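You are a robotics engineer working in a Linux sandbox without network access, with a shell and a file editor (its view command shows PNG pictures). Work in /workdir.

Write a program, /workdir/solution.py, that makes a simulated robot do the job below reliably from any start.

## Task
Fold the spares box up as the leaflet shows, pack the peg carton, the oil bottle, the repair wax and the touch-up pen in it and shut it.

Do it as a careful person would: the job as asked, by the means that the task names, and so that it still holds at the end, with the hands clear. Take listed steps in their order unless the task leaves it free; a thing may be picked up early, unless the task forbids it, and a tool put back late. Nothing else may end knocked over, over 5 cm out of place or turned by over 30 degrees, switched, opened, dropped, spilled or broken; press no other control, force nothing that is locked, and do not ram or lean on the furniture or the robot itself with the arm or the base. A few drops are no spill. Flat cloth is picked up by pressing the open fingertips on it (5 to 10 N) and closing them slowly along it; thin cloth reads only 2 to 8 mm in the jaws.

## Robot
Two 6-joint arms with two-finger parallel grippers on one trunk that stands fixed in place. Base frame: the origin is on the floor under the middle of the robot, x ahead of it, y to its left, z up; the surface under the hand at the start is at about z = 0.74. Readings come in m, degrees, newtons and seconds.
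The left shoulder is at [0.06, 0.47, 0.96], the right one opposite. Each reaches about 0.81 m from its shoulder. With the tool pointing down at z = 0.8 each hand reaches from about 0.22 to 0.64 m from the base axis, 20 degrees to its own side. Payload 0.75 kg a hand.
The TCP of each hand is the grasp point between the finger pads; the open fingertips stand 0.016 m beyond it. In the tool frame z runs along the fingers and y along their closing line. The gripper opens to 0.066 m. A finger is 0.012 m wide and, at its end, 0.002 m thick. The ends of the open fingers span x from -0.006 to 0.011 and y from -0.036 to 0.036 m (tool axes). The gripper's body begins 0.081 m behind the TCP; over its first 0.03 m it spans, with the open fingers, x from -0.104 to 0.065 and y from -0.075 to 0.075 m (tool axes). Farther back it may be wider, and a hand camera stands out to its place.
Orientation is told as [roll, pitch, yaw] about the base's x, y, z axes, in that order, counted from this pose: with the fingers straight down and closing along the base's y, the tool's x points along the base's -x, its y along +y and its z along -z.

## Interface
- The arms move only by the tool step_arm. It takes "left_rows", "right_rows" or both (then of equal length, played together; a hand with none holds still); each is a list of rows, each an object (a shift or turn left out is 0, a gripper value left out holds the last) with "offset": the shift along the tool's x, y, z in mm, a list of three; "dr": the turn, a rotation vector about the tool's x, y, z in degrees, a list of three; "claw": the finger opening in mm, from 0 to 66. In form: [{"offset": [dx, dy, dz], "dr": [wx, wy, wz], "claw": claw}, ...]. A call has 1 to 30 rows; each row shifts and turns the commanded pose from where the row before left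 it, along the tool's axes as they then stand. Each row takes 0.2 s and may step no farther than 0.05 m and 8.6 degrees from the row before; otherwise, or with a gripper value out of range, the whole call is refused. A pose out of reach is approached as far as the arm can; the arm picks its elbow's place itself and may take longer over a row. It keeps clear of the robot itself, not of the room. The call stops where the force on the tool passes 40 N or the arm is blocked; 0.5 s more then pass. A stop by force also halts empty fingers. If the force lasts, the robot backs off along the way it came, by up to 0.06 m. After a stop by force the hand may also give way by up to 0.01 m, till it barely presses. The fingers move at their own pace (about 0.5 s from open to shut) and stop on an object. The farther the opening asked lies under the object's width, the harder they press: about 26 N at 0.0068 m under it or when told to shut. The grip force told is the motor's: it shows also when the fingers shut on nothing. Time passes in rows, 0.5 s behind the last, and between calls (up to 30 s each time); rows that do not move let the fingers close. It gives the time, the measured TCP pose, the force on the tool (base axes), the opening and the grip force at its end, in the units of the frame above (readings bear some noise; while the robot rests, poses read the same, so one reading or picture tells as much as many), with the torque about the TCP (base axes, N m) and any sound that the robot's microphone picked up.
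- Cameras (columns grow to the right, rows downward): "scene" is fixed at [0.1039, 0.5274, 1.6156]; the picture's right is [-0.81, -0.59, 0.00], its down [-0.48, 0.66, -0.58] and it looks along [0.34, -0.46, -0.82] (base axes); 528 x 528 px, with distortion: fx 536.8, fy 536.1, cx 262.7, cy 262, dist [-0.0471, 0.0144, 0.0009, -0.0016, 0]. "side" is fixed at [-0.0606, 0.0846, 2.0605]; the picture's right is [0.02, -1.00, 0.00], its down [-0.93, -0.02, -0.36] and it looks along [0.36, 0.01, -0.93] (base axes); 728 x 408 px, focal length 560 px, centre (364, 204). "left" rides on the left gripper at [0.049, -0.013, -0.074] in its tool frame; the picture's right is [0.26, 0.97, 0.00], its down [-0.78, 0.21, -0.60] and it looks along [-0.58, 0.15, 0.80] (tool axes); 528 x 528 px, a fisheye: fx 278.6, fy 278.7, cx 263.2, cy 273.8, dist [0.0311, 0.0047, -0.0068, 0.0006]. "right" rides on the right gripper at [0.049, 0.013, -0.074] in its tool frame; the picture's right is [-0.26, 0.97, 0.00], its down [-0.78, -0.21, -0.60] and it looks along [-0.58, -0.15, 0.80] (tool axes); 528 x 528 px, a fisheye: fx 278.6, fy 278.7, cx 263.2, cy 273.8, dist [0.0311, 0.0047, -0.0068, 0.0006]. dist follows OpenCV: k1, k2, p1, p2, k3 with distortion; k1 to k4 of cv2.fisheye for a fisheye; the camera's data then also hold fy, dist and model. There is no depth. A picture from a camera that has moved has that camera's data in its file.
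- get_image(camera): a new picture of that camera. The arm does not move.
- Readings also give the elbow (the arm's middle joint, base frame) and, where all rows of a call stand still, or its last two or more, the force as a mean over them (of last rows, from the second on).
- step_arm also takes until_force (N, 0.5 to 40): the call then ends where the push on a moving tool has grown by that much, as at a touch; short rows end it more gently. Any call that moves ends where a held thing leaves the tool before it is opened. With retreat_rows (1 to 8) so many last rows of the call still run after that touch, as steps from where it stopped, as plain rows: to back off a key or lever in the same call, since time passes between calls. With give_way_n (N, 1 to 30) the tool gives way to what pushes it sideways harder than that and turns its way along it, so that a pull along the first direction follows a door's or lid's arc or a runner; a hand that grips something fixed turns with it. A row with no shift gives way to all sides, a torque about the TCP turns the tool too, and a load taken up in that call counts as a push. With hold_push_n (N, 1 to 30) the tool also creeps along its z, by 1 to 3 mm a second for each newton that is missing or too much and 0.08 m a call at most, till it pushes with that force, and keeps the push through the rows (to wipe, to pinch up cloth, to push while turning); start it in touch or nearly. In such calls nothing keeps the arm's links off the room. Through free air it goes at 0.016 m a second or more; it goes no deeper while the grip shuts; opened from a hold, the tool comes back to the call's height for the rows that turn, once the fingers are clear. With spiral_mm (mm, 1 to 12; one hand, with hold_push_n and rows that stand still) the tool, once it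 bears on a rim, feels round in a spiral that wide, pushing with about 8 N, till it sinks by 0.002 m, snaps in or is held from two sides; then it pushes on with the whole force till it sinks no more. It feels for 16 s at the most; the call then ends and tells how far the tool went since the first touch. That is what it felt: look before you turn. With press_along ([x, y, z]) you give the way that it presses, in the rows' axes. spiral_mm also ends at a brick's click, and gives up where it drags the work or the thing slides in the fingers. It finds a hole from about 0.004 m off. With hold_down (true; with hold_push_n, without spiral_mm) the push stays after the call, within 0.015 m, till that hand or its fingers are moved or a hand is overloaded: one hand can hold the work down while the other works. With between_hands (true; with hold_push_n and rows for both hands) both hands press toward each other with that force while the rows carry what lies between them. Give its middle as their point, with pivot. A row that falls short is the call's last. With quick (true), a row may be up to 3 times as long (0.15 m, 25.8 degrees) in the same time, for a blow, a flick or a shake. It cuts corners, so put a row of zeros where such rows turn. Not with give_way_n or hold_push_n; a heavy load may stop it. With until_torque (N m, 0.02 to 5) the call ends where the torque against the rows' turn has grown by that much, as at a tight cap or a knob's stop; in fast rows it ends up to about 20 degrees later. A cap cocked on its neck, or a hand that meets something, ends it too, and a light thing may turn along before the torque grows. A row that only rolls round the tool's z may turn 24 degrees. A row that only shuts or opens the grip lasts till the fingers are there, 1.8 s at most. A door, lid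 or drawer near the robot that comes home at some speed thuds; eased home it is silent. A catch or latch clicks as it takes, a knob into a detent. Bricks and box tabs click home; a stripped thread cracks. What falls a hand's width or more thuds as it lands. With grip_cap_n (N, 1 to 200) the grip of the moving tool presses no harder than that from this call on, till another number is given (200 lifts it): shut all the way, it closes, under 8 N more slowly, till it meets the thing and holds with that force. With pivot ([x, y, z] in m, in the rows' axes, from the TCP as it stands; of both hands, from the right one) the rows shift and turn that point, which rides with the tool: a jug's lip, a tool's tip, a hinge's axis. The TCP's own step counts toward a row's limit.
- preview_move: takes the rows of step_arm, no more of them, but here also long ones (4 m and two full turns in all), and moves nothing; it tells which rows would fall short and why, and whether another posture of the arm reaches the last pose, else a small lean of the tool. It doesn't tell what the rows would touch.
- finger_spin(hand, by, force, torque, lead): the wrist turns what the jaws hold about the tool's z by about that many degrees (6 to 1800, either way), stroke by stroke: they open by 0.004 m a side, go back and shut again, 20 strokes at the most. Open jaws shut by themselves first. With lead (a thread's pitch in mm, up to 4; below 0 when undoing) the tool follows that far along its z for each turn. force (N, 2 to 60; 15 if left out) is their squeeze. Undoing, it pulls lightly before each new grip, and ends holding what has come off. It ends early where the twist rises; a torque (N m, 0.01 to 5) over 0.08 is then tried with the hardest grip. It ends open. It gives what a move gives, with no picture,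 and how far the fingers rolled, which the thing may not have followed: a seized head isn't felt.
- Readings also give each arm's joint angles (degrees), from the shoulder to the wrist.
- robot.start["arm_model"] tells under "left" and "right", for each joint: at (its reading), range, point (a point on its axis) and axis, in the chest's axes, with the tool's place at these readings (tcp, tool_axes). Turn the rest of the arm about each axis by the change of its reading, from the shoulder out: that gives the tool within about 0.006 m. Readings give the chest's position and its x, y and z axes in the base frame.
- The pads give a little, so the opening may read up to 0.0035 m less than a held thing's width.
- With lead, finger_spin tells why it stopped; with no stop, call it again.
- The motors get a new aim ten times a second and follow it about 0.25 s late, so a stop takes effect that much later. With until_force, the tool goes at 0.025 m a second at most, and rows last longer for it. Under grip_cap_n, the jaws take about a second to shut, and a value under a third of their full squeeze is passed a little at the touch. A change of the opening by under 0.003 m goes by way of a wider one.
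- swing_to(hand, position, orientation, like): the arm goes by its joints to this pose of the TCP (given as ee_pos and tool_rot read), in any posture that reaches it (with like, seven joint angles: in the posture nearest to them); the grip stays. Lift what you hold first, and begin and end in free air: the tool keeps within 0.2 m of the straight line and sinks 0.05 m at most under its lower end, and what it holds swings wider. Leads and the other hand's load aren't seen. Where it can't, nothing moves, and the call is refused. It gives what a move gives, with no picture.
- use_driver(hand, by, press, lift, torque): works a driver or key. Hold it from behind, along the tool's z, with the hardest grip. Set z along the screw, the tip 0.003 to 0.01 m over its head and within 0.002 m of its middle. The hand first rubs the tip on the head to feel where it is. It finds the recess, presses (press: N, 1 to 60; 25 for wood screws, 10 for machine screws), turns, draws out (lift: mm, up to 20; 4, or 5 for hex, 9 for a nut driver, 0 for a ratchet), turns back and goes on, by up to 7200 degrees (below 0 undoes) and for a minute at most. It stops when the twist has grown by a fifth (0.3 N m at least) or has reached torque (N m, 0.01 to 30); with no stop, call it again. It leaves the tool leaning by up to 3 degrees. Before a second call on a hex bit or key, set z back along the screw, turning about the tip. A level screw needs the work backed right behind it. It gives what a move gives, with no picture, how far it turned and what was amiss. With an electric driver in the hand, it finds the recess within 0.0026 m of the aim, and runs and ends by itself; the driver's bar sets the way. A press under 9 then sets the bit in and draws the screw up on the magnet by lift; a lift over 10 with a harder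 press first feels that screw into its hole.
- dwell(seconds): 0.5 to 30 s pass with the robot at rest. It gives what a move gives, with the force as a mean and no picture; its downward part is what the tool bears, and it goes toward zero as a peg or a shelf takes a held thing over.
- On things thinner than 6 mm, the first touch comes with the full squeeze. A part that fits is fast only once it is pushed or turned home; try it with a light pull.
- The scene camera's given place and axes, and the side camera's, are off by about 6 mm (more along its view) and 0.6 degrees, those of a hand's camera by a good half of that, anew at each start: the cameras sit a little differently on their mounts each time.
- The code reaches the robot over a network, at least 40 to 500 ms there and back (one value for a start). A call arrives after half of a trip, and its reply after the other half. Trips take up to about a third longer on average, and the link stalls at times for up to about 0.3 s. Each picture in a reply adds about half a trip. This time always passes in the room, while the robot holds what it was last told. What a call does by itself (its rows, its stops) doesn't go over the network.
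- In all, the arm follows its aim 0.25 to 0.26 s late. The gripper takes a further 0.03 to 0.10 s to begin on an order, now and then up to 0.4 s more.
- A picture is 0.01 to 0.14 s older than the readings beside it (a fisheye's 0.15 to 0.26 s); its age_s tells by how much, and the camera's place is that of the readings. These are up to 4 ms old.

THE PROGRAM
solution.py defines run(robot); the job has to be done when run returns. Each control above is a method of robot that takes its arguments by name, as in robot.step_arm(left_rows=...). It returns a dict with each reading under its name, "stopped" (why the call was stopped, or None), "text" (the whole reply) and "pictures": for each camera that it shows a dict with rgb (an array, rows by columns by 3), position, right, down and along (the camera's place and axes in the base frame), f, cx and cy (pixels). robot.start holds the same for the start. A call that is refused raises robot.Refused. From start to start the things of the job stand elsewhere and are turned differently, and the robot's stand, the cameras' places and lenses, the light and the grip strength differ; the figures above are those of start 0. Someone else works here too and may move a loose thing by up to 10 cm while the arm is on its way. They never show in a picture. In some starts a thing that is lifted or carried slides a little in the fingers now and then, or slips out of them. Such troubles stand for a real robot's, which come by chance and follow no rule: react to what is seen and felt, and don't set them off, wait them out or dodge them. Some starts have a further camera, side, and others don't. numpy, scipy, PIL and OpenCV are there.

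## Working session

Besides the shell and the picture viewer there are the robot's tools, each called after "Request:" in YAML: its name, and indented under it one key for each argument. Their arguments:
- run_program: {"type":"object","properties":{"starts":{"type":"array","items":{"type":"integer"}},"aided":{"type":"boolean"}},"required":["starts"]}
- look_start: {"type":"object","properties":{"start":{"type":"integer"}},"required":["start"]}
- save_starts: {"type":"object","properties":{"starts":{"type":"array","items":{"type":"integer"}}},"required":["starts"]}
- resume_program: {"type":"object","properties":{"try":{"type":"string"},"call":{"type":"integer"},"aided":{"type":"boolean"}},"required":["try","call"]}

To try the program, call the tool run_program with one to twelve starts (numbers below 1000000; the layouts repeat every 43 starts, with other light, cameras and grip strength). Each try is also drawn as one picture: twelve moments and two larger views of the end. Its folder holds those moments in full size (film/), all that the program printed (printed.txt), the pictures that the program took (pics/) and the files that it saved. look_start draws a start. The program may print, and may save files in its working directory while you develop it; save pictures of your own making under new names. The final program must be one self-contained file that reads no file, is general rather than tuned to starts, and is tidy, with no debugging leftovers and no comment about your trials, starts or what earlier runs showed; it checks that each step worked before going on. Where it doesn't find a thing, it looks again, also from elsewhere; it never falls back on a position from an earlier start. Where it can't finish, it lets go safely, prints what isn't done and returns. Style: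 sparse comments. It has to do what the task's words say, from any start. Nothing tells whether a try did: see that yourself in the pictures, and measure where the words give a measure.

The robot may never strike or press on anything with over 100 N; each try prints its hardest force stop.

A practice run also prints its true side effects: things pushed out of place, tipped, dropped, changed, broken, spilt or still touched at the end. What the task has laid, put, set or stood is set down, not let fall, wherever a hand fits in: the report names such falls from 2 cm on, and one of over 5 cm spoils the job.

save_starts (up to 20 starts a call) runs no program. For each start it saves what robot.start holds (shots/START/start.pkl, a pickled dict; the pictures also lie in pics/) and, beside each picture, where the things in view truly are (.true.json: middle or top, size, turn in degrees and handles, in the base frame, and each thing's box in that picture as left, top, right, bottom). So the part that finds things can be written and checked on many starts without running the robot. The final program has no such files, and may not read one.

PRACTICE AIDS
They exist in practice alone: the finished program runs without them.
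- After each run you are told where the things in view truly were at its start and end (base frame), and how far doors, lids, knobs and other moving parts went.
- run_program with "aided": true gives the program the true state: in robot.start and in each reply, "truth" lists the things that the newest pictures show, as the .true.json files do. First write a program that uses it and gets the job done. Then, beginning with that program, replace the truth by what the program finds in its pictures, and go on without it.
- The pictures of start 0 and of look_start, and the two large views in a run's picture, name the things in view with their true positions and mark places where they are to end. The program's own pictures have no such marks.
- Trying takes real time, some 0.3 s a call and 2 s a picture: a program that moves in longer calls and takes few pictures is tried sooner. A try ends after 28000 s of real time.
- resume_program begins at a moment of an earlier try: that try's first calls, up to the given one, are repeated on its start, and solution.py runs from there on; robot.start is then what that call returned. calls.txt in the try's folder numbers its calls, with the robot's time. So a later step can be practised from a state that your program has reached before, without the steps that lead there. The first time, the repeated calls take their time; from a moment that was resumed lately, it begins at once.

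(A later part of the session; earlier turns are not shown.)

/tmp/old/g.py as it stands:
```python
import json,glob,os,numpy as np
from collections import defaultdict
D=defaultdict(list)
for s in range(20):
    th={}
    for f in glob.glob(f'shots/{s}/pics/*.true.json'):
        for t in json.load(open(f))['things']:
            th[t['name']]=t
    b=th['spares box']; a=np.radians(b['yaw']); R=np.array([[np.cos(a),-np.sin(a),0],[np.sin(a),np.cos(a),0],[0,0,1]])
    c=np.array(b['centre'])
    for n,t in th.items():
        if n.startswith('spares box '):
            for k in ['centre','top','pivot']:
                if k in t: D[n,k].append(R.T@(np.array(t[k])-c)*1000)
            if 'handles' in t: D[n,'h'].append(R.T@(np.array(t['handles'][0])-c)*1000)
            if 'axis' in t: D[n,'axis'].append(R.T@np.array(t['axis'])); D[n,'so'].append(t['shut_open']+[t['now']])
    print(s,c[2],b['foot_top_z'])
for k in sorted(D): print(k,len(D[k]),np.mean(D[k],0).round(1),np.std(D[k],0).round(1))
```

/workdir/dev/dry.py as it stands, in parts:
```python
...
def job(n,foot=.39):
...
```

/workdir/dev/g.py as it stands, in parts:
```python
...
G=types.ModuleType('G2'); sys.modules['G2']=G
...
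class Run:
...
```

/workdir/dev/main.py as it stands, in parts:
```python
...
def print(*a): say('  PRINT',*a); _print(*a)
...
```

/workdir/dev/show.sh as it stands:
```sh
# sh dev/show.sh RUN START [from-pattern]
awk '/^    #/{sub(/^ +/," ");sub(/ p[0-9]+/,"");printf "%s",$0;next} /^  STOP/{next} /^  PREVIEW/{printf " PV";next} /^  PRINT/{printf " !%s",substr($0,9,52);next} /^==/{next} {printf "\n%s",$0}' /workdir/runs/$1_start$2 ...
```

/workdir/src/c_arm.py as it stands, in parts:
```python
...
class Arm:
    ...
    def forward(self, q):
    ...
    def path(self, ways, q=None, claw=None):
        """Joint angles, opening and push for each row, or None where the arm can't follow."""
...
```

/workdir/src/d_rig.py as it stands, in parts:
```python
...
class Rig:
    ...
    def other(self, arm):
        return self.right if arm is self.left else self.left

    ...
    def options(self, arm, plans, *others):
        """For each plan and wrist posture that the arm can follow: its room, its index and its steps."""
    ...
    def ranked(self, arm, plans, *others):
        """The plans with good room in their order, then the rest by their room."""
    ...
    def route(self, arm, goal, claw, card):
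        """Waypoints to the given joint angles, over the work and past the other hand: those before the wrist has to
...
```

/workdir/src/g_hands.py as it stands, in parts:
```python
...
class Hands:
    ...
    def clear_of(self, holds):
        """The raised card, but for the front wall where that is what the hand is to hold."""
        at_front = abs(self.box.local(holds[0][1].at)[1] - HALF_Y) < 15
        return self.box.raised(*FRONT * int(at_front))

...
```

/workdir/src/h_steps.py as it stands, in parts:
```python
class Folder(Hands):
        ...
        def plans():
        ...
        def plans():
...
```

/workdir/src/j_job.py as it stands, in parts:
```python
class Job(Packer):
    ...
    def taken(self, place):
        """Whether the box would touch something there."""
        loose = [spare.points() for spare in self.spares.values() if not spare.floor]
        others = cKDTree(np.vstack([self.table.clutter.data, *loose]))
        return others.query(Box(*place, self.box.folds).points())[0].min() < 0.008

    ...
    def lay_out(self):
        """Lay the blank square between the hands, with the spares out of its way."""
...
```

```bash
cd /workdir; sh dev/show.sh 065 30; cut -c1-200 runs/065_start30/trace.txt | sed 's/ w[0-9.]*//g' | head -60
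```

```text
 #708 t1555 B389,-81,17 d0.6,-2.2,0.2 a0.75 nw93/93
shut #733 t1604 B392,-81,17 d1.0,-2.4,0.1 a0.71 back53/51 lid48/50 flap81/81 fbe94/92 fw98/94 nbe95/90
      peg12,14/6,20,16,1 oil-45,-2/-51,-1,16,5 rep11,-49/6,-45,14,85 tou60,-6/54,1,11,1
shut #758 t1652 B396,-86,17 d1.0,-1.4,-0.6 a0.77 back88/88 lid91/93 flap137/87 ns90/92? nw77/93?
      peg12,14/6,22,16,0 oil-45,-2/-51,1,16,4 rep11,-49/5,-46,14,85 tou60,-6/53,2,11,0 #766 t1682 B396,-86,17 d0.8,-1.2,-0.5 a0.78 !The box is folded, packed and shut.
END t1690 cpu10 front89 fs90 rim86 back88 nbe91 ns92 inner93 ffe90 nfe90 fbe90 fw93 lid93 nw93 flap87

#699 t1548 L-10,147,128 aim-1,145,125 F0,1,0|R-12,-149,123 aim-7,-155,125 F0,0,0|B389,-79,17,0 front89 fs89 rim85 back31 nbe100 ns89 inner94 ffe90 nfe90 fbe99 fw95 nw93 flap79
swing 1.1s 52,21,0,98,12,43,-30 -> 52,21,0,98,12,43,-30
#700 t1550 L-12,148,128 aim-11,147,128 F0,1,1|R-11,-149,123 aim-7,-155,125 F0,-1,0|B389,-79,17,0 
swing 1.1s 25,20,0,99,24,58,-96 -> 25,21,0,100,24,58,-96
#701 t1551 L-12,148,128 aim-11,147,128 F-1,1,0|R-11,-149,123 aim-12,-149,122 F1,0,-1|B389,-79,17,0 
#703 t1553 L-12,151,118 aim-11,148,125 F-1,1,-1|R-12,-149,123 aim-12,-149,122 F1,0,0|B389,-79,17,0 
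#705 t1555 L-12,151,118 aim-11,148,125 F0,1,-1|R-9,-153,127 aim-11,-152,125 F1,0,1|B389,-79,17,0 
shut
#710 t1560 L-12,150,119 aim-11,148,125 F-1,0,-2|R-9,-152,124 aim-9,-152,125 F1,1,0|B389,-79,17,0 
#712 t1564 L1,69,79 aim0,67,85 F0,0,-1|R-9,-152,124 aim-9,-152,125 F1,0,-1|B389,-79,17,0 
#713 t1566 L1,68,56 aim1,68,55 F0,1,13|R-9,-151,124 aim-9,-151,125 F1,0,-1|B389,-80,17,0 
#716 t1572 L1,68,56 aim1,68,55 F-1,1,13|R2,-261,65 aim1,-259,67 F1,0,-1|B389,-80,17,0 
#717 t1577 L1,68,56 aim1,68,55 F0,1,12|R-2,17,104 aim0,16,107 F-1,-1,0|B389,-80,17,0 back91 lid60
#718 t1580 L0,88,89 aim0,88,90 F1,-1,0|R-2,17,104 aim0,16,107 F0,0,1|B389,-80,17,0 
#719 t1581 L0,88,89 aim0,88,90 F1,-1,0|R-3,23,93 aim0,21,97 F0,0,0|B389,-80,17,0 lid67
#720 t1584 L-4,54,77 aim0,54,82 F-2,3,-2|R-2,23,93 aim0,21,97 F-1,-2,1|B389,-80,17,0 flap125
#721 t1585 L-3,55,62 aim-1,56,66 F0,2,-2|R-3,25,82 aim-1,26,87 F-1,-3,2|B390,-80,17,0 lid75
#722 t1587 L-3,60,53 aim-1,60,58 F1,-1,1|R-3,27,72 aim-1,29,76 F1,-1,1|B390,-80,17,0 lid83 flap117
#723 t1589 L-6,64,56 aim-2,66,58 F0,-1,2|R0,29,66 aim-2,30,65 F-1,0,3|B391,-79,17,0 lid86 flap115
#724 t1592 L-1,123,89 aim-2,123,90 F0,0,-1|R0,29,66 aim-2,30,65 F0,0,2|B391,-79,17,0 
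#725 t1594 L-1,123,89 aim-2,123,90 F0,0,-1|R0,33,64 aim-2,31,54 F-1,-1,21|B391,-79,17,0 lid83 flap124
#726 t1597 L-1,123,89 aim-2,123,90 F1,0,-1|R1,33,84 aim0,33,84 F2,1,1|B391,-79,17,0 lid78 flap90
#728 t1600 L-1,123,89 aim-2,123,90 F0,0,-1|R-13,-154,126 aim-11,-152,125 F-2,-1,-1|B391,-79,17,0 back51 nbe90 lid50 flap81
#730 t1604 L-14,148,123 aim-12,148,125 F0,0,0|R-13,-153,127 aim-11,-152,125 F-2,-1,0|B391,-79,17,0 
shut
#735 t1611 L-13,148,123 aim-12,148,125 F-1,0,0|R-10,-152,124 aim-9,-153,125 F1,0,0|B391,-79,17,0 fbe92
#737 t1615 L3,67,81 aim1,66,85 F0,0,0|R-10,-152,124 aim-9,-153,125 F2,1,-1|B391,-79,17,0 
#738 t1617 L2,66,56 aim1,66,55 F0,1,13|R-10,-152,125 aim-9,-153,125 F2,0,0|B391,-79,17,0 
#741 t1621 L2,66,56 aim1,66,55 F-1,0,11|R1,-128,148 aim1,-127,149 F0,0,0|B391,-79,17,0 
#742 t1625 L2,66,56 aim1,66,55 F0,0,12|R-3,17,103 aim1,14,107 F0,0,0|B391,-79,17,0 back85 ns92 lid68
#743 t1628 L3,85,90 aim2,84,90 F0,0,0|R-3,15,104 aim1,12,107 F0,0,0|B391,-77,18,0 
#744 t1629 L3,84,90 aim2,84,90 F1,0,0|R-3,20,93 aim1,17,97 F-1,-1,0|B391,-77,18,0 lid72
#745 t1632 L-3,52,79 aim1,52,82 F-1,3,-1|R-3,20,94 aim0,19,97 F-1,-2,2|B392,-78,18,0 flap120
#746 t1633 L-5,57,63 aim-1,57,66 F0,2,-1|R-3,26,83 aim-1,26,87 F1,0,0|B394,-81,17,0 lid78 flap116
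#747 t1635 L-3,64,56 aim0,65,58 F-1,1,0|R-2,32,72 aim-1,34,76 F0,0,0|B395,-85,18,0 back87 lid84 flap104
#748 t1637 L-4,69,60 aim0,71,58 F0,1,-1|R-1,35,62 aim-1,36,65 F2,0,0|B395,-85,18,0 lid88 flap90
#749 t1640 L2,129,90 aim1,128,90 F0,0,0|R-1,35,62 aim-1,36,65 F1,1,0|B395,-85,18,0 
#750 t1642 L2,129,90 aim1,128,90 F0,0,0|R-3,36,48 aim0,37,54 F0,1,10|B395,-85,18,0 back88 lid94 flap86
#751 t1645 L2,129,90 aim1,128,90 F1,0,0|R-5,36,74 aim-3,36,75 F-1,0,0|B395,-85,18,0 
#753 t1648 L-9,154,125 aim-9,153,125 F1,0,0|R-4,36,75 aim-3,36,75 F-1,0,-1|B395,-85,18,0 
#755 t1652 L-9,154,125 aim-9,153,125 F0,-1,0|R-13,-148,127 aim-13,-146,125 F-1,0,0|B395,-85,18,0 fbe90
#759 t1678 L-9,154,125 aim-9,153,125 F0,0,0|R-13,-147,128 aim-13,-146,125 F0,0,0|B395,-85,18,0 
#761 t1680 L-9,154,125 aim-9,153,125 F1,0,0|R-11,-151,125 aim-11,-151,125 F1,0,-1|B395,-85,18,0 
#763 t1682 L-9,150,121 aim-8,148,125 F1,-2,-1|R-11,-151,125 aim-11,-151,125 F1,0,-1|B395,-85,18,0 
#768 t1688 L-50,160,218 aim-48,159,215 F0,1,0|R-11,-151,125 aim-11,-151,125 F1,0,0|B395,-85,18,0 
#770 t1690 L-50,160,218 aim-48,159,215 F0,0,0|R-50,-161,219 aim-51,-161,215 F1,0,0|B395,-85,18,0 
```

```bash
cd /workdir && sh dev/show.sh 063 28; cat dev/why.py; cat dev/feas2.py; cat dev/ed.py
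```

```text
  box 406,-237,5 off [-0.2  6.6  0.9] table 232,-576 err 0,0,0,3,1,1 -1,0,0,5,0,2 peg-3,5 oil-5,8 rep-4,3 tou-5,5 #61
set_aside peg carton #78 t122 B407,-237,5 d1.0,-0.1,-0.0 a0.78
set_aside repair wax #95 t153 B407,-237,5 d0.8,0.1,-0.0 a0.79
bring 398,-140,0 #115 t181 B402,-156,1 d-0.2,0.5,-0.6 a0.81
bring 398,-140,0 #130 t200 B397,-137,1 d-0.1,0.2,-0.6 a0.79
ease_side -1 #150 t239 B397,-136,1 d-1.1,0.3,-0.7 a0.80 fs1/1? ns12/13?
ease_side 1 #169 t271 B399,-134,1 d-0.3,0.1,-0.8 a0.78 fs11/11? ns17/18?
fold_side 1 #188 t314 B397,-134,1 d-0.2,0.1,-0.2 a0.79 fs85/84? ffe-1/-1 fbe-3/-1
fold_side -1 #207 t360 B403,-133,0 d0.1,-0.2,-0.5 a0.77 ns85/84? nfe-0/-0 nbe-2/-0
fold_ear -1 -1 #226 t389 B403,-133,0 d-0.5,0.3,-0.6 a0.78 ns76/76? nbe82/82
fold_ear -1 1 #245 t419 B404,-133,0 d0.1,-0.2,-0.6 a0.78 ns70/69? nfe90/88
fold_ear 1 -1 #264 t449 B404,-133,0 d-0.6,-0.1,-0.5 a0.79 fs74/73? fbe77/79
fold_ear 1 1 #283 t479 B405,-133,1 d-0.1,-0.6,-0.3 a0.80 fs76/75? ffe80/80
ease_front #302 t508 B406,-132,1 d-0.3,0.0,-0.5 a0.80 front9/8 fs86/85?
bring 370,-135,-6 #313 t523 B371,-132,-5 d-0.5,0.1,-0.3 a0.79 ns84/84?
raise_front !raise_front: the hands have no room side by side #320 t528 B371,-132,-5 d-0.4,-0.0,-0.3 a0.80
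bring 375,-148,-13 #331 t544 B377,-144,-12 d0.4,-0.1,-0.3 a0.80 ns85/84?
raise_front !raise_front: the hands have no room side by side #338 t549 B377,-144,-12 d0.4,0.3,-0.3 a0.81
bring 360,-155,-14 #349 t564 B362,-152,-14 d0.4,-0.3,-0.9 a0.81 ns84/84?
raise_front !raise_front: the hands have no room side by side #356 t569 B362,-152,-14 d0.3,-0.1,-0.9 a0.81
bring 370,-115,-5 #367 t585 B371,-116,-6 d-0.3,0.2,-0.2 a0.78 ns84/84?
raise_front !raise_front: the hands have no room side by side #374 t590 B371,-116,-6 d-0.4,0.1,-0.3 a0.78
bring 385,-140,-18 #385 t605 B386,-137,-18 d0.1,-0.7,-0.4 a0.81 ns85/84?
raise_front #403 t641 B388,-139,-19 d-0.6,-1.3,-0.5 a0.78 front37/36 fs81/80?
crease_rim !crease_rim: the hands have no room side by side #410 t646 B388,-139,-19 d-0.6,-1.2,-0.5 a0.78
bring 370,-135,-6 #421 t662 B371,-134,-6 d-0.0,-1.0,-0.3 a0.80 front33/33 fs85/85?
crease_rim !crease_rim: the hands have no room side by side #428 t667 B371,-134,-6 d-0.2,-1.1,-0.4 a0.81
bring 375,-148,-13 #439 t682 B374,-144,-11 d-0.3,-1.6,-0.2 a0.79 ns84/84?
crease_rim !crease_rim: the hands have no room side by side #446 t687 B374,-144,-11 d-0.6,-1.4,-0.2 a0.79
bring 360,-155,-14 #457 t702 B362,-152,-14 d0.3,-0.8,-0.4 a0.80 ns84/84?
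crease_rim !crease_rim: the left hand has no free way #471 t718 B363,-150,-14 d-0.4,-1.0,-0.4 a0.80
bring 370,-115,-5 #482 t733 B370,-117,-6 d-0.6,-1.3,-0.0 a0.81 ns84/84?
crease_rim !crease_rim: the hands have no room side by side #489 t738 B370,-117,-6 d-0.6,-1.1,-0.0 a0.80
bring 385,-140,-18 #500 t753 B383,-136,-16 d-0.2,-0.7,-0.9 a0.79 ns84/84?
crease_rim !crease_rim: the hands have no room side by side #507 t758 B383,-136,-16 d-0.0,-0.7,-0.9 a0.79
crease_rim !crease_rim: the hands have no room side by side #514 t763 B383,-136,-16 d-0.1,-0.6,-0.9 a0.79
crease_rim !crease_rim: the hands have no room side by side #521 t767 B383,-136,-16 d-0.2,-0.7,-0.9 a0.79 !Stopped: the top of the front wall does not keep its
END t773 cpu87 inner1 rim1 front32 ns84 nfe88 nbe82 back0 ffe80 fs84 fbe78 nw1 lid-0 fw1 flap0

from g import *
import dry,itertools,re
G.print=lambda *a:0
def why(j,action,*a):
    def work(arm,plans,holds):
        R=j.rig; H=R.other(arm)
        for i,ways in enumerate(plans()):
            qs={q[4]:q for pitch in (9,-9) if (q:=arm.inverse(ways[0].at, ways[0].axes, arm.joints * [1, 1, 1, 0, 0, 1] + [0, 0, 0, 0, pitch, 0])) is not None}
            if not qs: print(i,'start unreach')
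            for q in qs.values():
                st=arm.path(ways,q)
                if not st:
                    k=next(k for k in range(1,len(ways)+1) if not arm.path(ways[:k],q)); print(i,'unreach at',k,'of',len(ways),np.degrees(arm.path(ways[:k-1],q)[-1][0]).round()); continue
                P=np.vstack([R.skin(arm,s[0],s[1]) for s in st]); sw=R.swept(arm,st)
                print(i,np.degrees(np.abs([s[0][[2,4]] for s in st]).min(0)).round(),'clear',round(R.clearance(arm,st)*1e3),[round((t.query(P)[0].min()-m)*1e3) for t,m in R.obstacles],'hold',max([round(r*1e3) for r,_,_ in R.options(H,holds,sw,j.clear_of(holds))],default=None))
        raise G.Failed
    j.work=work
    try: getattr(j,action)(*a)
    except G.Failed: pass
if __name__=='__main__':
    j=Run(sys.argv[1]).job(int(sys.argv[2])); print(j.box.x,j.box.y,j.box.yaw); why(j,sys.argv[3],*map(eval,sys.argv[4:]))
from g import *
import dry,itertools,re
G.print=lambda *a:0
def call(run,pat):
    L=open(f'/workdir/runs/{run}/dev.txt').read().split('\n'); last=None
    for l in L:
        if l.startswith(pat): return last
        m=re.match(r'    #(\d+)',l)
        if m: last=int(m.group(1))
P=[(.37,-.135,-6),(.375,-.148,-13),(.36,-.15,-9),(.36,-.155,-14),(.37,-.115,-5),(.385,-.14,-18),(.36,-.17,-14)]
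for s in sys.argv[1:]:
    run=f'059_start{s}'; r=Run(run); out=[]
    for p in P:
        o=''
        for a in ('raise_front','crease_rim','roll_front'):
            j=r.job(call(run,a)); j.eyes.box=G.Box(*j.places(p)[0],j.box.folds)
            try: getattr(j,a)(); o+='+'
            except G.Failed as f: o+='-'
        out.append(o)
    print(s,round(j.table.near,3),*out,flush=True)
import glob
def sub(old,new,n=1):
    hits=[(f,open(f).read()) for f in glob.glob('/workdir/src/*.py')+['/workdir/dev/main.py']]
    hits=[(f,s) for f,s in hits if old in s]
    assert sum(s.count(old) for f,s in hits)==n,(old[:60],[(f,s.count(old)) for f,s in hits])
    for f,s in hits: open(f,'w').write(s.replace(old,new))
def method(name,new,file=None):
    import re
    hits=[]
    for f in glob.glob(f'/workdir/src/{file or ""}*.py'):
        s=open(f).read()
        for m in re.finditer(r'^( *)def '+name+r'\(.*\n(?:(?:\1 .*)?\n)*',s,re.M): hits.append((f,s,m))
    assert len(hits)==1,(name,[h[0] for h in hits])
    f,s,m=hits[0]; tail=m.group(0)[len(m.group(0).rstrip('\n')):]
    open(f,'w').write(s[:m.start()]+(new.strip('\n')+tail if new else '')+s[m.end():])
```

View /workdir/runs/063_start28/film.png

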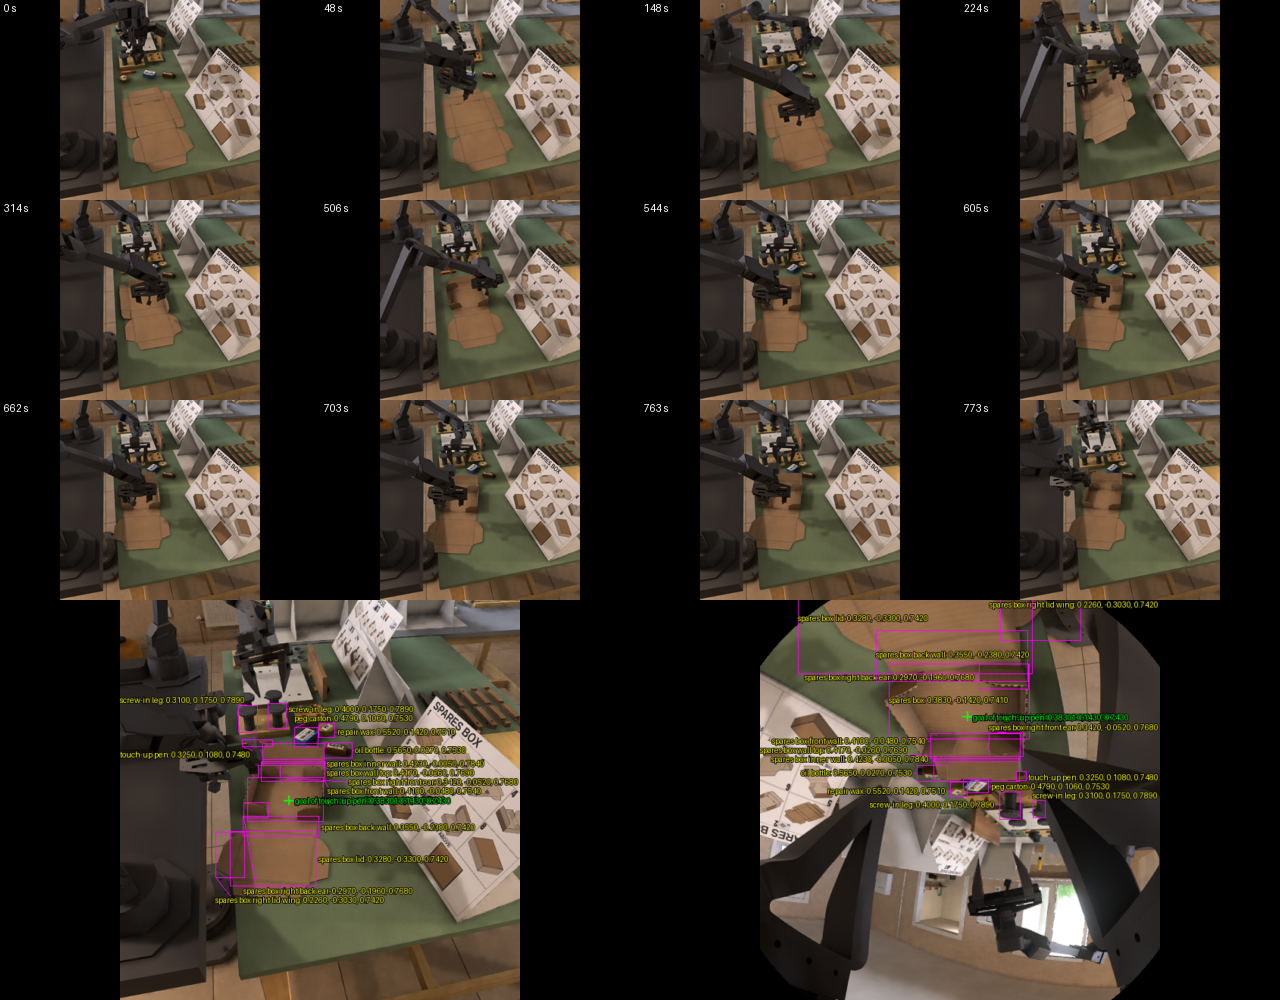

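```bash
cd /workdir/dev && export OMP_NUM_THREADS=1 OPENBLAS_NUM_THREADS=1; cat g.py dry.py; for a in "331 raise_front" "439 crease_rim"; do python3 why.py 063_start28 $a; done
```

```text
import sys,types,glob,os,pickle,time
sys.path.insert(0,'/workdir/dev')
import numpy as np,cv2,u
from PIL import Image
np.set_printoptions(precision=1,suppress=True,linewidth=200)
G=types.ModuleType('G2'); sys.modules['G2']=G
for f in sorted(glob.glob('/workdir/src/[a-z]_*.py')): exec(compile(open(f).read(),f,'exec'),G.__dict__)
class FakeRig:
    def __init__(s,start):
        s.robot=types.SimpleNamespace(start=start); s.left,s.right=s.arms=(G.Arm('left',start),G.Arm('right',start))
def tbox(b): return G.Box(*b['centre'][:2],b['yaw']%360-180,dict.fromkeys(G.NAMES,0.))
def diff(a,b): return np.array([(a.x-b.x)*1e3,(a.y-b.y)*1e3,a.yaw-b.yaw])
def draw(p,box,reach=2):
    im=np.clip(p.raw*1.,0,255).astype(np.uint8).copy(); e=G.Outline(p,G.Card(box),reach); m,w=e.best()
    for px,o,w_,c in zip(e.pixels,e.outer,w,e.covered): cv2.circle(im,tuple(int(v) for v in px.round()),1,(128,128,128) if c else (255,0,0) if w_<.3 else (0,255,255) if o else (255,255,0),-1)
    return im
def sheet(ims,cols,size,out='/workdir/v/a.png'):
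    ims=[cv2.resize(i,(size,size),interpolation=cv2.INTER_AREA) for i in ims]; ims+=[0*ims[0]]*(-len(ims)%cols)
    Image.fromarray(np.vstack([np.hstack(ims[i:i+cols]) for i in range(0,len(ims),cols)])).save(out)
def survey(s,run='046'):
    f=f'/tmp/survey{s}.pkl'
    d=f'/workdir/runs/{run}_start{s}'; log=pickle.load(open(d+'/log.pkl','rb')); files=[x for x in sorted(glob.glob(d+'/pics/*.png')) if '/000_' not in x]
    st=u.load(s); E=G.Eyes(FakeRig(st)); Q=[]
    for (name,ang),fn in zip(log,files):
        a=E.arms.get(name)
        if a: a.angles=ang
        Q.append(G.Picture(name,u.loadpic(fn),a))
    if os.path.exists(f):
        E.errors,sl,b=pickle.load(open(f,'rb')); E.box=G.Box(*b,dict.fromkeys(G.NAMES,0.))
        for p,x in zip(Q,sl): p.slip=x; E.settle(p)
        return E,Q
    P=[G.Picture(c,st['pictures'][c],None) for c in ['scene','side']]
    b=G.locate(P,G.card_layers(P),E.box,240,60); S=dict(x=30,y=30,yaw=9); b=E.fit(P,b,S,(15,8,4,3),True)
    for p in Q:
        E.settle(p); h=p.name; old=dict(E.errors)
        if sum(q.name==h for q in P)<2 and p.arm: E.fit([p],b,{},(30,25,20,14,9,6,4),True); E.errors={**old,h:E.errors[h]}
        P.append(p); b=E.fit(P,b,S,(10,6,3),True)
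    E.box=b=E.fit(P,b,S,(2,1,1),True)
    print(s,diff(b,tbox(u.truth(s)['spares box'])),[int(100*np.divide(*E.match([p],b,reach=1))) for p in P if E.match([p],b)[1]>0])
    for a in E.arms.values(): print('  ',a.name,np.degrees(E.errors[a.name][6:])*[-a.side,1,1,-a.side,1,-a.side],E.errors[a.name][:3]*1e3)
    pickle.dump((E.errors,[p.slip for p in Q],(b.x,b.y,b.yaw)),open(f,'wb'))
    return E,Q
class Run:
    def __init__(s,name):
        s.d=glob.glob(f'/workdir/runs/{name}')[0]; s.log=L=pickle.load(open(s.d+'/log.pkl','rb')); s.states=L['states']; s.looks=L['looks']
        s.files=sorted(glob.glob(s.d+'/pics/*.png'),key=lambda f:int(os.path.basename(f).split('_')[0]))[-len(L['pics']):]
        s.errors=next(iter(s.states.values()))['errors'] if s.states else s.looks[0]['errors']; s.off=next(iter(s.states.values()))['off'] if s.states else 0
        s.tones=next(iter(s.states.values())).get('tones') if s.states else None
        if s.tones is None: s.tones={k:[] for k in('left','right','scene','side')}
    def pic(s,i,settle=True):
        name,ang,n,things=s.log['pics'][i]; a=G.Arm(name,s.log['start']) if ang is not None else None
        if a: a.angles=ang
        assert name in s.files[i]
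        d=u.loadpic(s.files[i]); p=G.Picture(name,d,a,s.tones[name]); p.raw=d['rgb']; p.n=n; p.things=things
        if settle: p.position,p.axes=p.pose(s.errors[name])
        return p
    def job(s,call):
        import dry
        S=s.states[call]; j=G.Job(dry.Rb(s.log['start'])); j.rig.t=0; j.eyes.errors=S['errors']; j.eyes.box=j.eyes.before=G.Box(*S['box']); j.eyes.doubts=dict(S['doubts']); j.spares={k:G.Spare(*v) for k,v in S['spares'].items()}
        j.table=G.Table.__new__(G.Table); j.table.__dict__=S['table']; j.rig.heard=S['heard']; j.mind()
        for a,v in zip(j.rig.arms,S['arms']): a.__dict__.update(v)
        return j
def crop(p,c,r=.06,im=None,size=200):
    uv=p.project(np.array(c,float)); k=r*p.focal[0]/np.linalg.norm(p.position-c)
    M=np.array([[2*k/size,0,uv[0]-k],[0,2*k/size,uv[1]-k]])
    return cv2.warpAffine(p.raw if im is None else im,M,(size,size),flags=cv2.INTER_CUBIC|cv2.WARP_INVERSE_MAP)
# kinematic dry run on true layouts: python3 dev/dry.py START... ; V=1 verbose
from g import *
import json
from scipy.spatial import cKDTree
class Rb:
    def __init__(s,st): s.start=st
    def preview_move(s,**k): return {'text':''}
rng=np.random.default_rng(0)
def mv(self,plan,**k):
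    n=0
    for a,w in plan.items():
        st=a.path(w)
        if st is None: raise G.Failed('UNREACH')
        a.rows(st); a.angles=a.joints; tip,a.tool,_=a.forward(a.joints); a.tcp=tip-a.tool@G.TIP; a.width=8.5 if a.claw==0 else a.claw; n=max(n,len(st))
    self.t+=n*.2+1.2
G.Rig.swing=lambda s,a,q:mv(s,{a:[G.Way(by_joints=q)]}); G.Rig.move=mv; G.Rig.dwell=lambda s,t:0; G.Eyes.look=G.Eyes.glance=lambda *a:0
G.Packer.search=lambda *a:0; G.Packer.sighted=lambda s,sp,p=0:s.note(sp); G.Rig.bear_down=lambda *a:0
def job(n,foot=.39):
    T=[x for f in glob.glob(f'/workdir/shots/{n}/pics/*.true.json') for x in json.load(open(f))['things']]
    o=np.min([x['centre'] for x in T if x['name']=='screw-in leg'],0); e=o[0]-.075; ly=o[1]; t=u.truth(n)
    j=G.Job(Rb(u.load(n))); j.rig.t=0; j.eyes.box=tbox(t['spares box']); j.rig.heard=''
    j.spares={k:G.Spare(*t[k]['centre'][:2],t[k]['yaw'],k) for k in G.SIZES}
    X,Y=G.CELLS[...,0],G.CELLS[...,1]
    white=((X>e+foot)&(Y>ly-.73)&(Y<ly-.3))|((X>e+.425)&(Y>ly-.27)&(Y<ly+.15))
    occ=white|((X>e+.04)&(X<e+.2)&(Y>ly-.032)&(Y<ly+.125))|((X>e+.228)&(X<e+.335)&(Y>ly+.012)&(Y<ly+.12))|((X>e+.07)&(X<e+.32)&(Y>ly+.155))
    P=types.SimpleNamespace(arm=1,green=3.*(~occ&(X>e)&(Y>ly-.76)),white=3.*white,shows=lambda l,c:l)
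    j.table=G.Table([P],[j.box]); j.mind()
    G.Eyes.picture=lambda *a:0
    for a in j.rig.arms[::-1]: list(j.tour(a))
    return j
def run(n,first=1,last=99):
    j=job(n); at=G.Job.attempt; out=[]; G.print=lambda *a:0
    def attempt(action,*a):
        t=time.time(); r=at(j,action,*a); nm=action.__name__
        if nm=='roll_front' and not r: j.rig.heard='click click'
        if r or nm in('set_aside',) or os.environ.get('V'): out.append(nm+''.join(' '+(str(x) if not isinstance(x,tuple) else '%.3f,%.3f,%d'%x) for x in a if not isinstance(x,cKDTree))+('!'+str(r)[4:22] if r else '')+(f'[{time.time()-t:.0f}s]' if time.time()-t>8 else ''))
        return r
    j.attempt=attempt
    try:
        for st in j.steps()[first:last]: st()
        res='OK'
    except G.Failed as f: res='FAILED '+str(f)
    print(n,f'e{j.table.near:.3f}',res,int(j.rig.t),'; '.join(out),flush=True); return j
if __name__=='__main__':
    for n in sys.argv[1:]: run(int(n))
0.377181354377935 -0.14446408899814123 -12.386692832472917
0 unreach at 4 of 10 [ -47.   42.   94.  -55.   17. -160.]
0 unreach at 6 of 10 [-51.  38.  88. 153. -23. -12.]
1 [75. 18.] clear -11 [-11, 21, 81, 81, 31] hold 9
2 unreach at 6 of 10 [-53.  37.  94. 155. -12. -11.]
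3 [82. 10.] clear -12 [-12, 25, 86, 88, 24] hold 9
4 [69. 28.] clear -11 [-11, 19, 78, 82, 28] hold 9
5 [67. 28.] clear -11 [-11, 16, 77, 74, 37] hold 9
6 unreach at 5 of 10 [-51.  38. 102.  52.  -6.  97.]
7 unreach at 5 of 10 [ -51.   38.  101. -121.    6.   90.]
7 unreach at 5 of 10 [-51.  38. 101.  59.  -6. -90.]
8 [73. 22.] clear -11 [-11, 21, 84, 85, 25] hold 9
9 [71. 23.] clear -11 [-11, 19, 79, 77, 34] hold 9
10 [62. 35.] clear -10 [-10, 16, 68, 77, 33] hold 9
11 [61. 36.] clear -11 [-11, 13, 69, 68, 42] hold 9
12 unreach at 5 of 10 [-52.  38. 104.  11. -11. 140.]
13 unreach at 5 of 10 [ -52.   38.  104. -167.   10.  137.]
13 unreach at 6 of 10 [-55.  36.  99. -42.  -3.  10.]
0.3744807036702567 -0.14398103062179118 -11.340847087446027
0 unreach at 7 of 21 [ -52.   43.   93.  -78.   13. -155.]
0 unreach at 9 of 21 [-54.  43.  88. 158. -15. -29.]
1 [43. 13.] clear -11 [-11, 35, 91, 109, 16] hold 9
1 unreach at 7 of 21 [ -52.   43.   93.  104.  -13. -157.]
2 unreach at 7 of 21 [ -55.   42.   97. -145.    7.  -91.]
2 unreach at 7 of 21 [-55.  42.  97.  35.  -7.  89.]
3 unreach at 7 of 21 [ -55.   42.   97. -139.    7.   84.]
3 unreach at 7 of 21 [-55.  42.  97.  41.  -7. -96.]
4 unreach at 6 of 21 [ -48.   45.   90.  -76.   25. -156.]
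4 unreach at 10 of 21 [-53.  46.  80. 162. -31. -31.]
5 unreach at 17 of 21 [-61.  65.  38.  16.  76. -53.]
5 unreach at 6 of 21 [ -48.   45.   89.  106.  -26. -157.]
6 unreach at 2 of 21 [ -50.   33.  113. -160.   23.  -77.]
6 unreach at 8 of 21 [-59.  43.  97. -43.  -8. 168.]
7 unreach at 2 of 21 [ -50.   33.  112. -158.   22.  102.]
7 unreach at 8 of 21 [-58.  42.  97. -44.  -8. -11.]
8 unreach at 7 of 21 [ -51.   43.   91.  -67.   18. -165.]
8 unreach at 10 of 21 [-54.  45.  83. 166. -25. -36.]
9 unreach at 17 of 21 [-62.  62.  45.  19.  70. -56.]
9 unreach at 7 of 21 [ -50.   44.   90.  115.  -19. -166.]
10 unreach at 6 of 21 [ -46.   47.   85.  -66.   33. -165.]
10 unreach at 11 of 21 [-53.  49.  70. 165. -44. -33.]
11 unreach at 16 of 21 [-59.  66.  37.   8.  77. -49.]
11 unreach at 6 of 21 [ -46.   47.   84.  115.  -34. -166.]
12 unreach at 7 of 21 [-60.  43. 100. -29. -18. 150.]
13 [64. 15.] clear -11 [-11, 59, 111, 135, 10] hold 9
```

```bash
cd /workdir/dev && export OMP_NUM_THREADS=1 OPENBLAS_NUM_THREADS=1; cat > roommap.py <<'E'
from g import *
import dry,itertools
G.print=lambda *a:0
class Done(Exception): pass
def room(j,action,*a):
    def work(arm,plans,holds):
        rig,holder,best=j.rig,j.rig.other(arm),-1
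        for own,_,steps in itertools.islice(rig.ranked(arm,plans()),6):
            swept=rig.swept(arm,steps)
            for r,_,_ in rig.options(holder,holds,swept,j.clear_of(holds)):
                best=max(best,min(own,r))
                if r>min(own,.005): break
            if best>=min(own,.005): break
        raise Done(best)
    j.work=work
    try: getattr(j,action)(*a)
    except Done as d: return d.args[0]
if __name__=='__main__':
    j=Run(sys.argv[1]).job(int(sys.argv[2])); t=time.time(); n=0
    for yaw in (5,-5,-15,-25,-35):
        rows=[]
        for x in (.33,.35,.37,.39,.41):
            o=''
            for y in (-.2,-.18,-.16,-.14,-.12,-.10):
                j.eyes.box=G.Box(x,y,yaw,j.box.folds); r=room(j,sys.argv[3]); n+=1
                o+=('  .' if r<-.5 else '%3d'%min(9,round(r*1e3)))+('T' if j.taken((x,y,yaw)) else ' ')
            rows.append(o)
        print('%4d'%yaw,'|'.join(rows),flush=True)
    print((time.time()-t)/n)
E
(python3 roommap.py 063_start28 331 raise_front > /tmp/m1 &  python3 roommap.py 063_start28 439 crease_rim > /tmp/m2; wait); python3 roommap.py 063_start28 439 roll_front > /tmp/m3; cat /tmp/m1 /tmp/m2 /tmp/m3
```

```text
   5   8   7   .   .   .   . |  6   6   .   .   .   . |  7   5   .   .   .   . |  9   7   .   .   .   .T|  5   9   .   .   .   .T
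  -5   7   6   .   .   .   . |  5   6   .   .   .   . |  6   6   .   .   .   . |  7   6   .   .   .   .T|  7   6   .   .   .   .T
 -15   5   7   .   .   .   . |  7   7   .   .   .   . |  7   7  -4   .   .   . |  7   7   7   3  -5   .T|  7   7   7   1  -6T  .T
 -25   7   7   6   1   .   . |  7   7   6   6   3  -6 |  6   6   5   6  -2   . |  6   6   6   0  -6   .T|  6   7   6   3  -5   .T
 -35   5   5   4   3   3  -1 |  6   6   6   6   0   . |  6   6   6   6   2  -6 |  6   6   6   3  -1   0 |  6   2  -2   .  -5  -5T
1.1461952304840088
   5   .   .   7   3  -4  -5 |  .   .   7   2   .   . |  .   .   .   .   .   . |  .   .   .   4   .   . |  .   .   .  -5   .   . 
  -5   .   5   5   .   .   . |  .   7   7   .   .   . |  .   .   7   .   .   . |  .   .   2   .   .   . |  .   .   5   .   .   . 
 -15   2   2   3   .   .   . |  0   0   1   .   .   . |  .  -2  -3   .   .   . |  .   .   .   .   .   . |  .   .   .   .   .   . 
 -25   .   0   5  -2   .   . |  .   2   5   0   1   . |  .   .   4   4   0   3 |  .  -2   6   1  -3   2 |  .   .  -1  -2  -3  -1 
 -35   3   5   4   3   3   2 |  5   6   6   6   1   1 |  0   6   6   2  -1  -1 |  .   6   3  -1  -1  -1 |  .   4   1  -2  -2  -1 
0.7272527345021566
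   5   .   .   .   6  -3   . |  .   .   .   5  -3   . |  .   .   .   5  -4   . |  .   .   .   .  -5   . |  .   .   .   .   .   . 
  -5   .   .   1   6  -5   . |  .   .  -1   4  -5   . |  .   .  -3   1  -5   . |  .   .   .  -4   .   . |  .   .   .   .   .   . 
 -15   .  -3   6   6  -2   . |  .   .  -1   6  -2   . |  .   .   1   6  -4   . |  .   .  -4   3  -2   . |  .   .   .   5   6   5 
 -25  -5   6   6   6   5   . |  .   3   6   6   6   5 |  .   5   6   6   6   6 |  .   2   5   6   6   6 |  .   .   7   6   6   6 
 -35   5   5   4   3   3   2 |  6   5   6   6   6   6 |  .   6   6   6   6   6 |  .   6   5   6   6   6 |  .   .   6   6   7   6 
0.9201712719599406
```

```bash
cd /workdir && head -24 runs/063_start30/dev.txt | cut -c1-220; grep -h -B1 "PRINT" runs/05[79]*/dev.txt runs/060*/dev.txt | grep -v "folded, packed" | grep "PRINT\|PREVIEW" | cut -c1-120 | sort | uniq -c | sort -rn | head -30
```

```text
== survey cpu0
  box 358,-204,-7 off [-2.2 -1.7 -0.4] table 180,-540 err -1,0,0,1,-1,-2 0,0,0,-1,2,2 peg-1,-5 oil0,-3 rep-1,-2 tou-3,-3 #61
== lay_out cpu29
set_aside peg carton
    #78 t146 p28 B358,-204,-7 d-0.1,-0.2,-0.0 a0.80
set_aside touch-up pen
  PRINT set_aside: the left hand has no free way
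    #85 t156 p31 B358,-204,-7 d-0.3,-0.3,-0.0 a0.81
set_aside touch-up pen
  PRINT set_aside: the left hand has no free way
    #92 t166 p34 B358,-204,-7 d-0.2,-0.3,-0.0 a0.81
bring 398,-140,0
    #111 t199 p37 B401,-140,-1 d0.1,-0.7,0.3 a0.80
== raise_sides cpu50
ease_side -1
  PRINT ease_side: the hands have no room side by side
    #118 t208 p40 B401,-140,-1 d0.2,-0.7,0.3 a0.81
bring 390,-125,0
    #134 t234 p43 B392,-123,-1 d-0.1,-0.8,-0.0 a0.81
ease_side -1
    #160 t303 p47 B390,-125,-2 d-0.4,-0.8,0.2 a0.80 fs1/1? ns9/11?
ease_side 1
    #179 t341 p51 B391,-124,-2 d0.0,-0.7,-0.1 a0.79 fs10/11? ns13/16?
fold_side 1
      7   PRINT fold_ear: the hands have no room side by side
      6   PRINT crease_rim: the hands have no room side by side
      5   PRINT raise_front: the hands have no room side by side
      3   PRINT wring: the right hand has no free way
      3   PRINT bring: stopped in row 4 (right hand): the force on the tool passed its limit at 40 N (the readings are from afte
      3   PREVIEW right hand would fall short: row 8, 9, 10 (row 8: the arm can't take that pose from this posture; short by 0.0
      2   PRINT raise_front: the left hand has no free way
      1   PRINT wring: stopped in row 10 (left hand): the force on the tool passed its limit at 40 N (the readings are from afte
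      1   PRINT roll_front: stopped in row 2 (right hand): the force on the tool passed its limit at 40 N (the readings are from
      1   PRINT roll_front: stopped in row 2 (left hand): the force on the tool passed its limit at 40 N (the readings are from 
      1   PRINT pack: the left hand has no way to carry the repair wax
      1   PRINT pack: stopped in row 9 (left hand): the held thing left the tool; the commanded pose is now the measured one
      1   PRINT pack: stopped in row 21 (left hand): the held thing left the tool; the commanded pose is now the measured one
      1   PRINT pack: stopped in row 16 (left hand): the held thing left the tool; the commanded pose is now the measured one
      1   PRINT fold_side: stopped in row 8 (right hand): the force on the tool passed its limit at 52 N (the readings are from 
      1   PRINT fold_side: stopped in row 8 (right hand): the force on the tool passed its limit at 41 N (the readings are from 
      1   PRINT bring: stopped in row 6 (right hand): the force on the tool passed its limit at 40 N (the readings are from afte
      1   PRINT bring: stopped in row 5 (right hand): the force on the tool passed its limit at 40 N (the readings are from afte
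```

```bash
cd /workdir/dev && export OMP_NUM_THREADS=1 OPENBLAS_NUM_THREADS=1; cat > /tmp/x.py <<'E'
from g import *
import dry,itertools
j=Run('063_start30').job(78); L=j.left; R=j.rig
ob=G.Rig.begin
def begin(self,arm,plans,card,*others,tries=3):
    try: return ob(self,arm,plans,card,*others)
    except G.NoRoom:
        print('noroom',len(plans),[round(o[0]*1e3) for o in self.options(arm,plans)],[round(o[0]*1e3) for o in self.options(arm,plans,self.swept(self.other(arm)))])
        for o in self.options(arm,plans):
            q=o[2][0][0]; print(np.degrees(q).round(),np.degrees(arm.joints).round(),arm.forward(q)[0].round(3)*1e3,[len(x) for x in self.route(arm,*o[2][0][:2],card)],[arm.path([G.Way(np.r_[arm.forward(q)[0][:2],h])],q) is not None for h in (.84,.88,.93)])
        raise
G.Rig.begin=begin
G.print=print
j.lay_out()
print(j.spares)
E
python3 - < /tmp/x.py; python3 why.py 063_start30 111 ease_side -1
```

```text
noroom 1 [7] [7]
[-45.  60.  42.   3.  67. 168.] [-55.  46.  55. -15.  65.  47.] [510.  29. 788.] [0, 0] [False, False, False]
set_aside: the left hand has no free way
noroom 1 [7] [7]
[-45.  60.  42.   3.  67. 168.] [-55.  46.  55. -15.  65.  47.] [510.  29. 788.] [0, 0] [False, False, False]
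set_aside: the left hand has no free way
{'peg carton': Spare(x=np.float64(0.31300000000000017), y=np.float64(0.11300000000000066), yaw=np.float64(270.0), name='peg carton', floor=np.float64(0.0)), 'oil bottle': Spare(x=np.float64(0.43637500000000023), y=np.float64(0.12675000000000064), yaw=np.float64(42.97520661157024), name='oil bottle', floor=0.0), 'repair wax': Spare(x=np.float64(0.2320625000000001), y=np.float64(0.06356250000000062), yaw=np.float64(283.794139744553), name='repair wax', floor=0.0), 'touch-up pen': Spare(x=np.float64(0.5083750000000004), y=np.float64(0.029937500000000596), yaw=np.float64(326.11570247933884), name='touch-up pen', floor=0.0)}
0.400918871649819 -0.1404562931293021 -1.0870594562612739
0 [68. 56.] clear -10 [-11, 246, 220, 275, 125] hold 17
0 [68. 56.] clear -10 [-11, 246, 220, 275, 125] hold 17
1 [62. 61.] clear -11 [-11, 241, 216, 270, 124] hold 17
1 [62. 61.] clear -11 [-11, 241, 216, 270, 124] hold 17
2 [72. 54.] clear -12 [-12, 249, 221, 277, 126] hold 17
2 [72. 54.] clear -12 [-12, 249, 221, 277, 126] hold 17
3 [54. 67.] clear -11 [-11, 235, 196, 265, 118] hold 17
3 [54. 67.] clear -11 [-11, 235, 196, 265, 118] hold 17
4 [76. 54.] clear -11 [-11, 250, 222, 278, 127] hold 17
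4 [76. 54.] clear -11 [-11, 250, 222, 278, 127] hold 17
5 [71. 52.] clear -10 [-11, 244, 220, 272, 125] hold 17
5 [71. 52.] clear -10 [-11, 244, 220, 272, 125] hold 17
6 [66. 56.] clear -8 [-8, 239, 212, 267, 123] hold 17
6 [66. 56.] clear -8 [-8, 239, 212, 267, 123] hold 17
7 [75. 50.] clear -9 [-10, 248, 221, 275, 126] hold 17
7 [75. 50.] clear -10 [-10, 248, 221, 275, 126] hold 17
8 [59. 62.] clear -7 [-8, 232, 192, 261, 118] hold 17
8 [59. 62.] clear -7 [-8, 232, 192, 261, 118] hold 17
9 [79. 51.] clear -10 [-11, 249, 222, 276, 127] hold 17
9 [79. 51.] clear -10 [-11, 249, 222, 276, 127] hold 17
```

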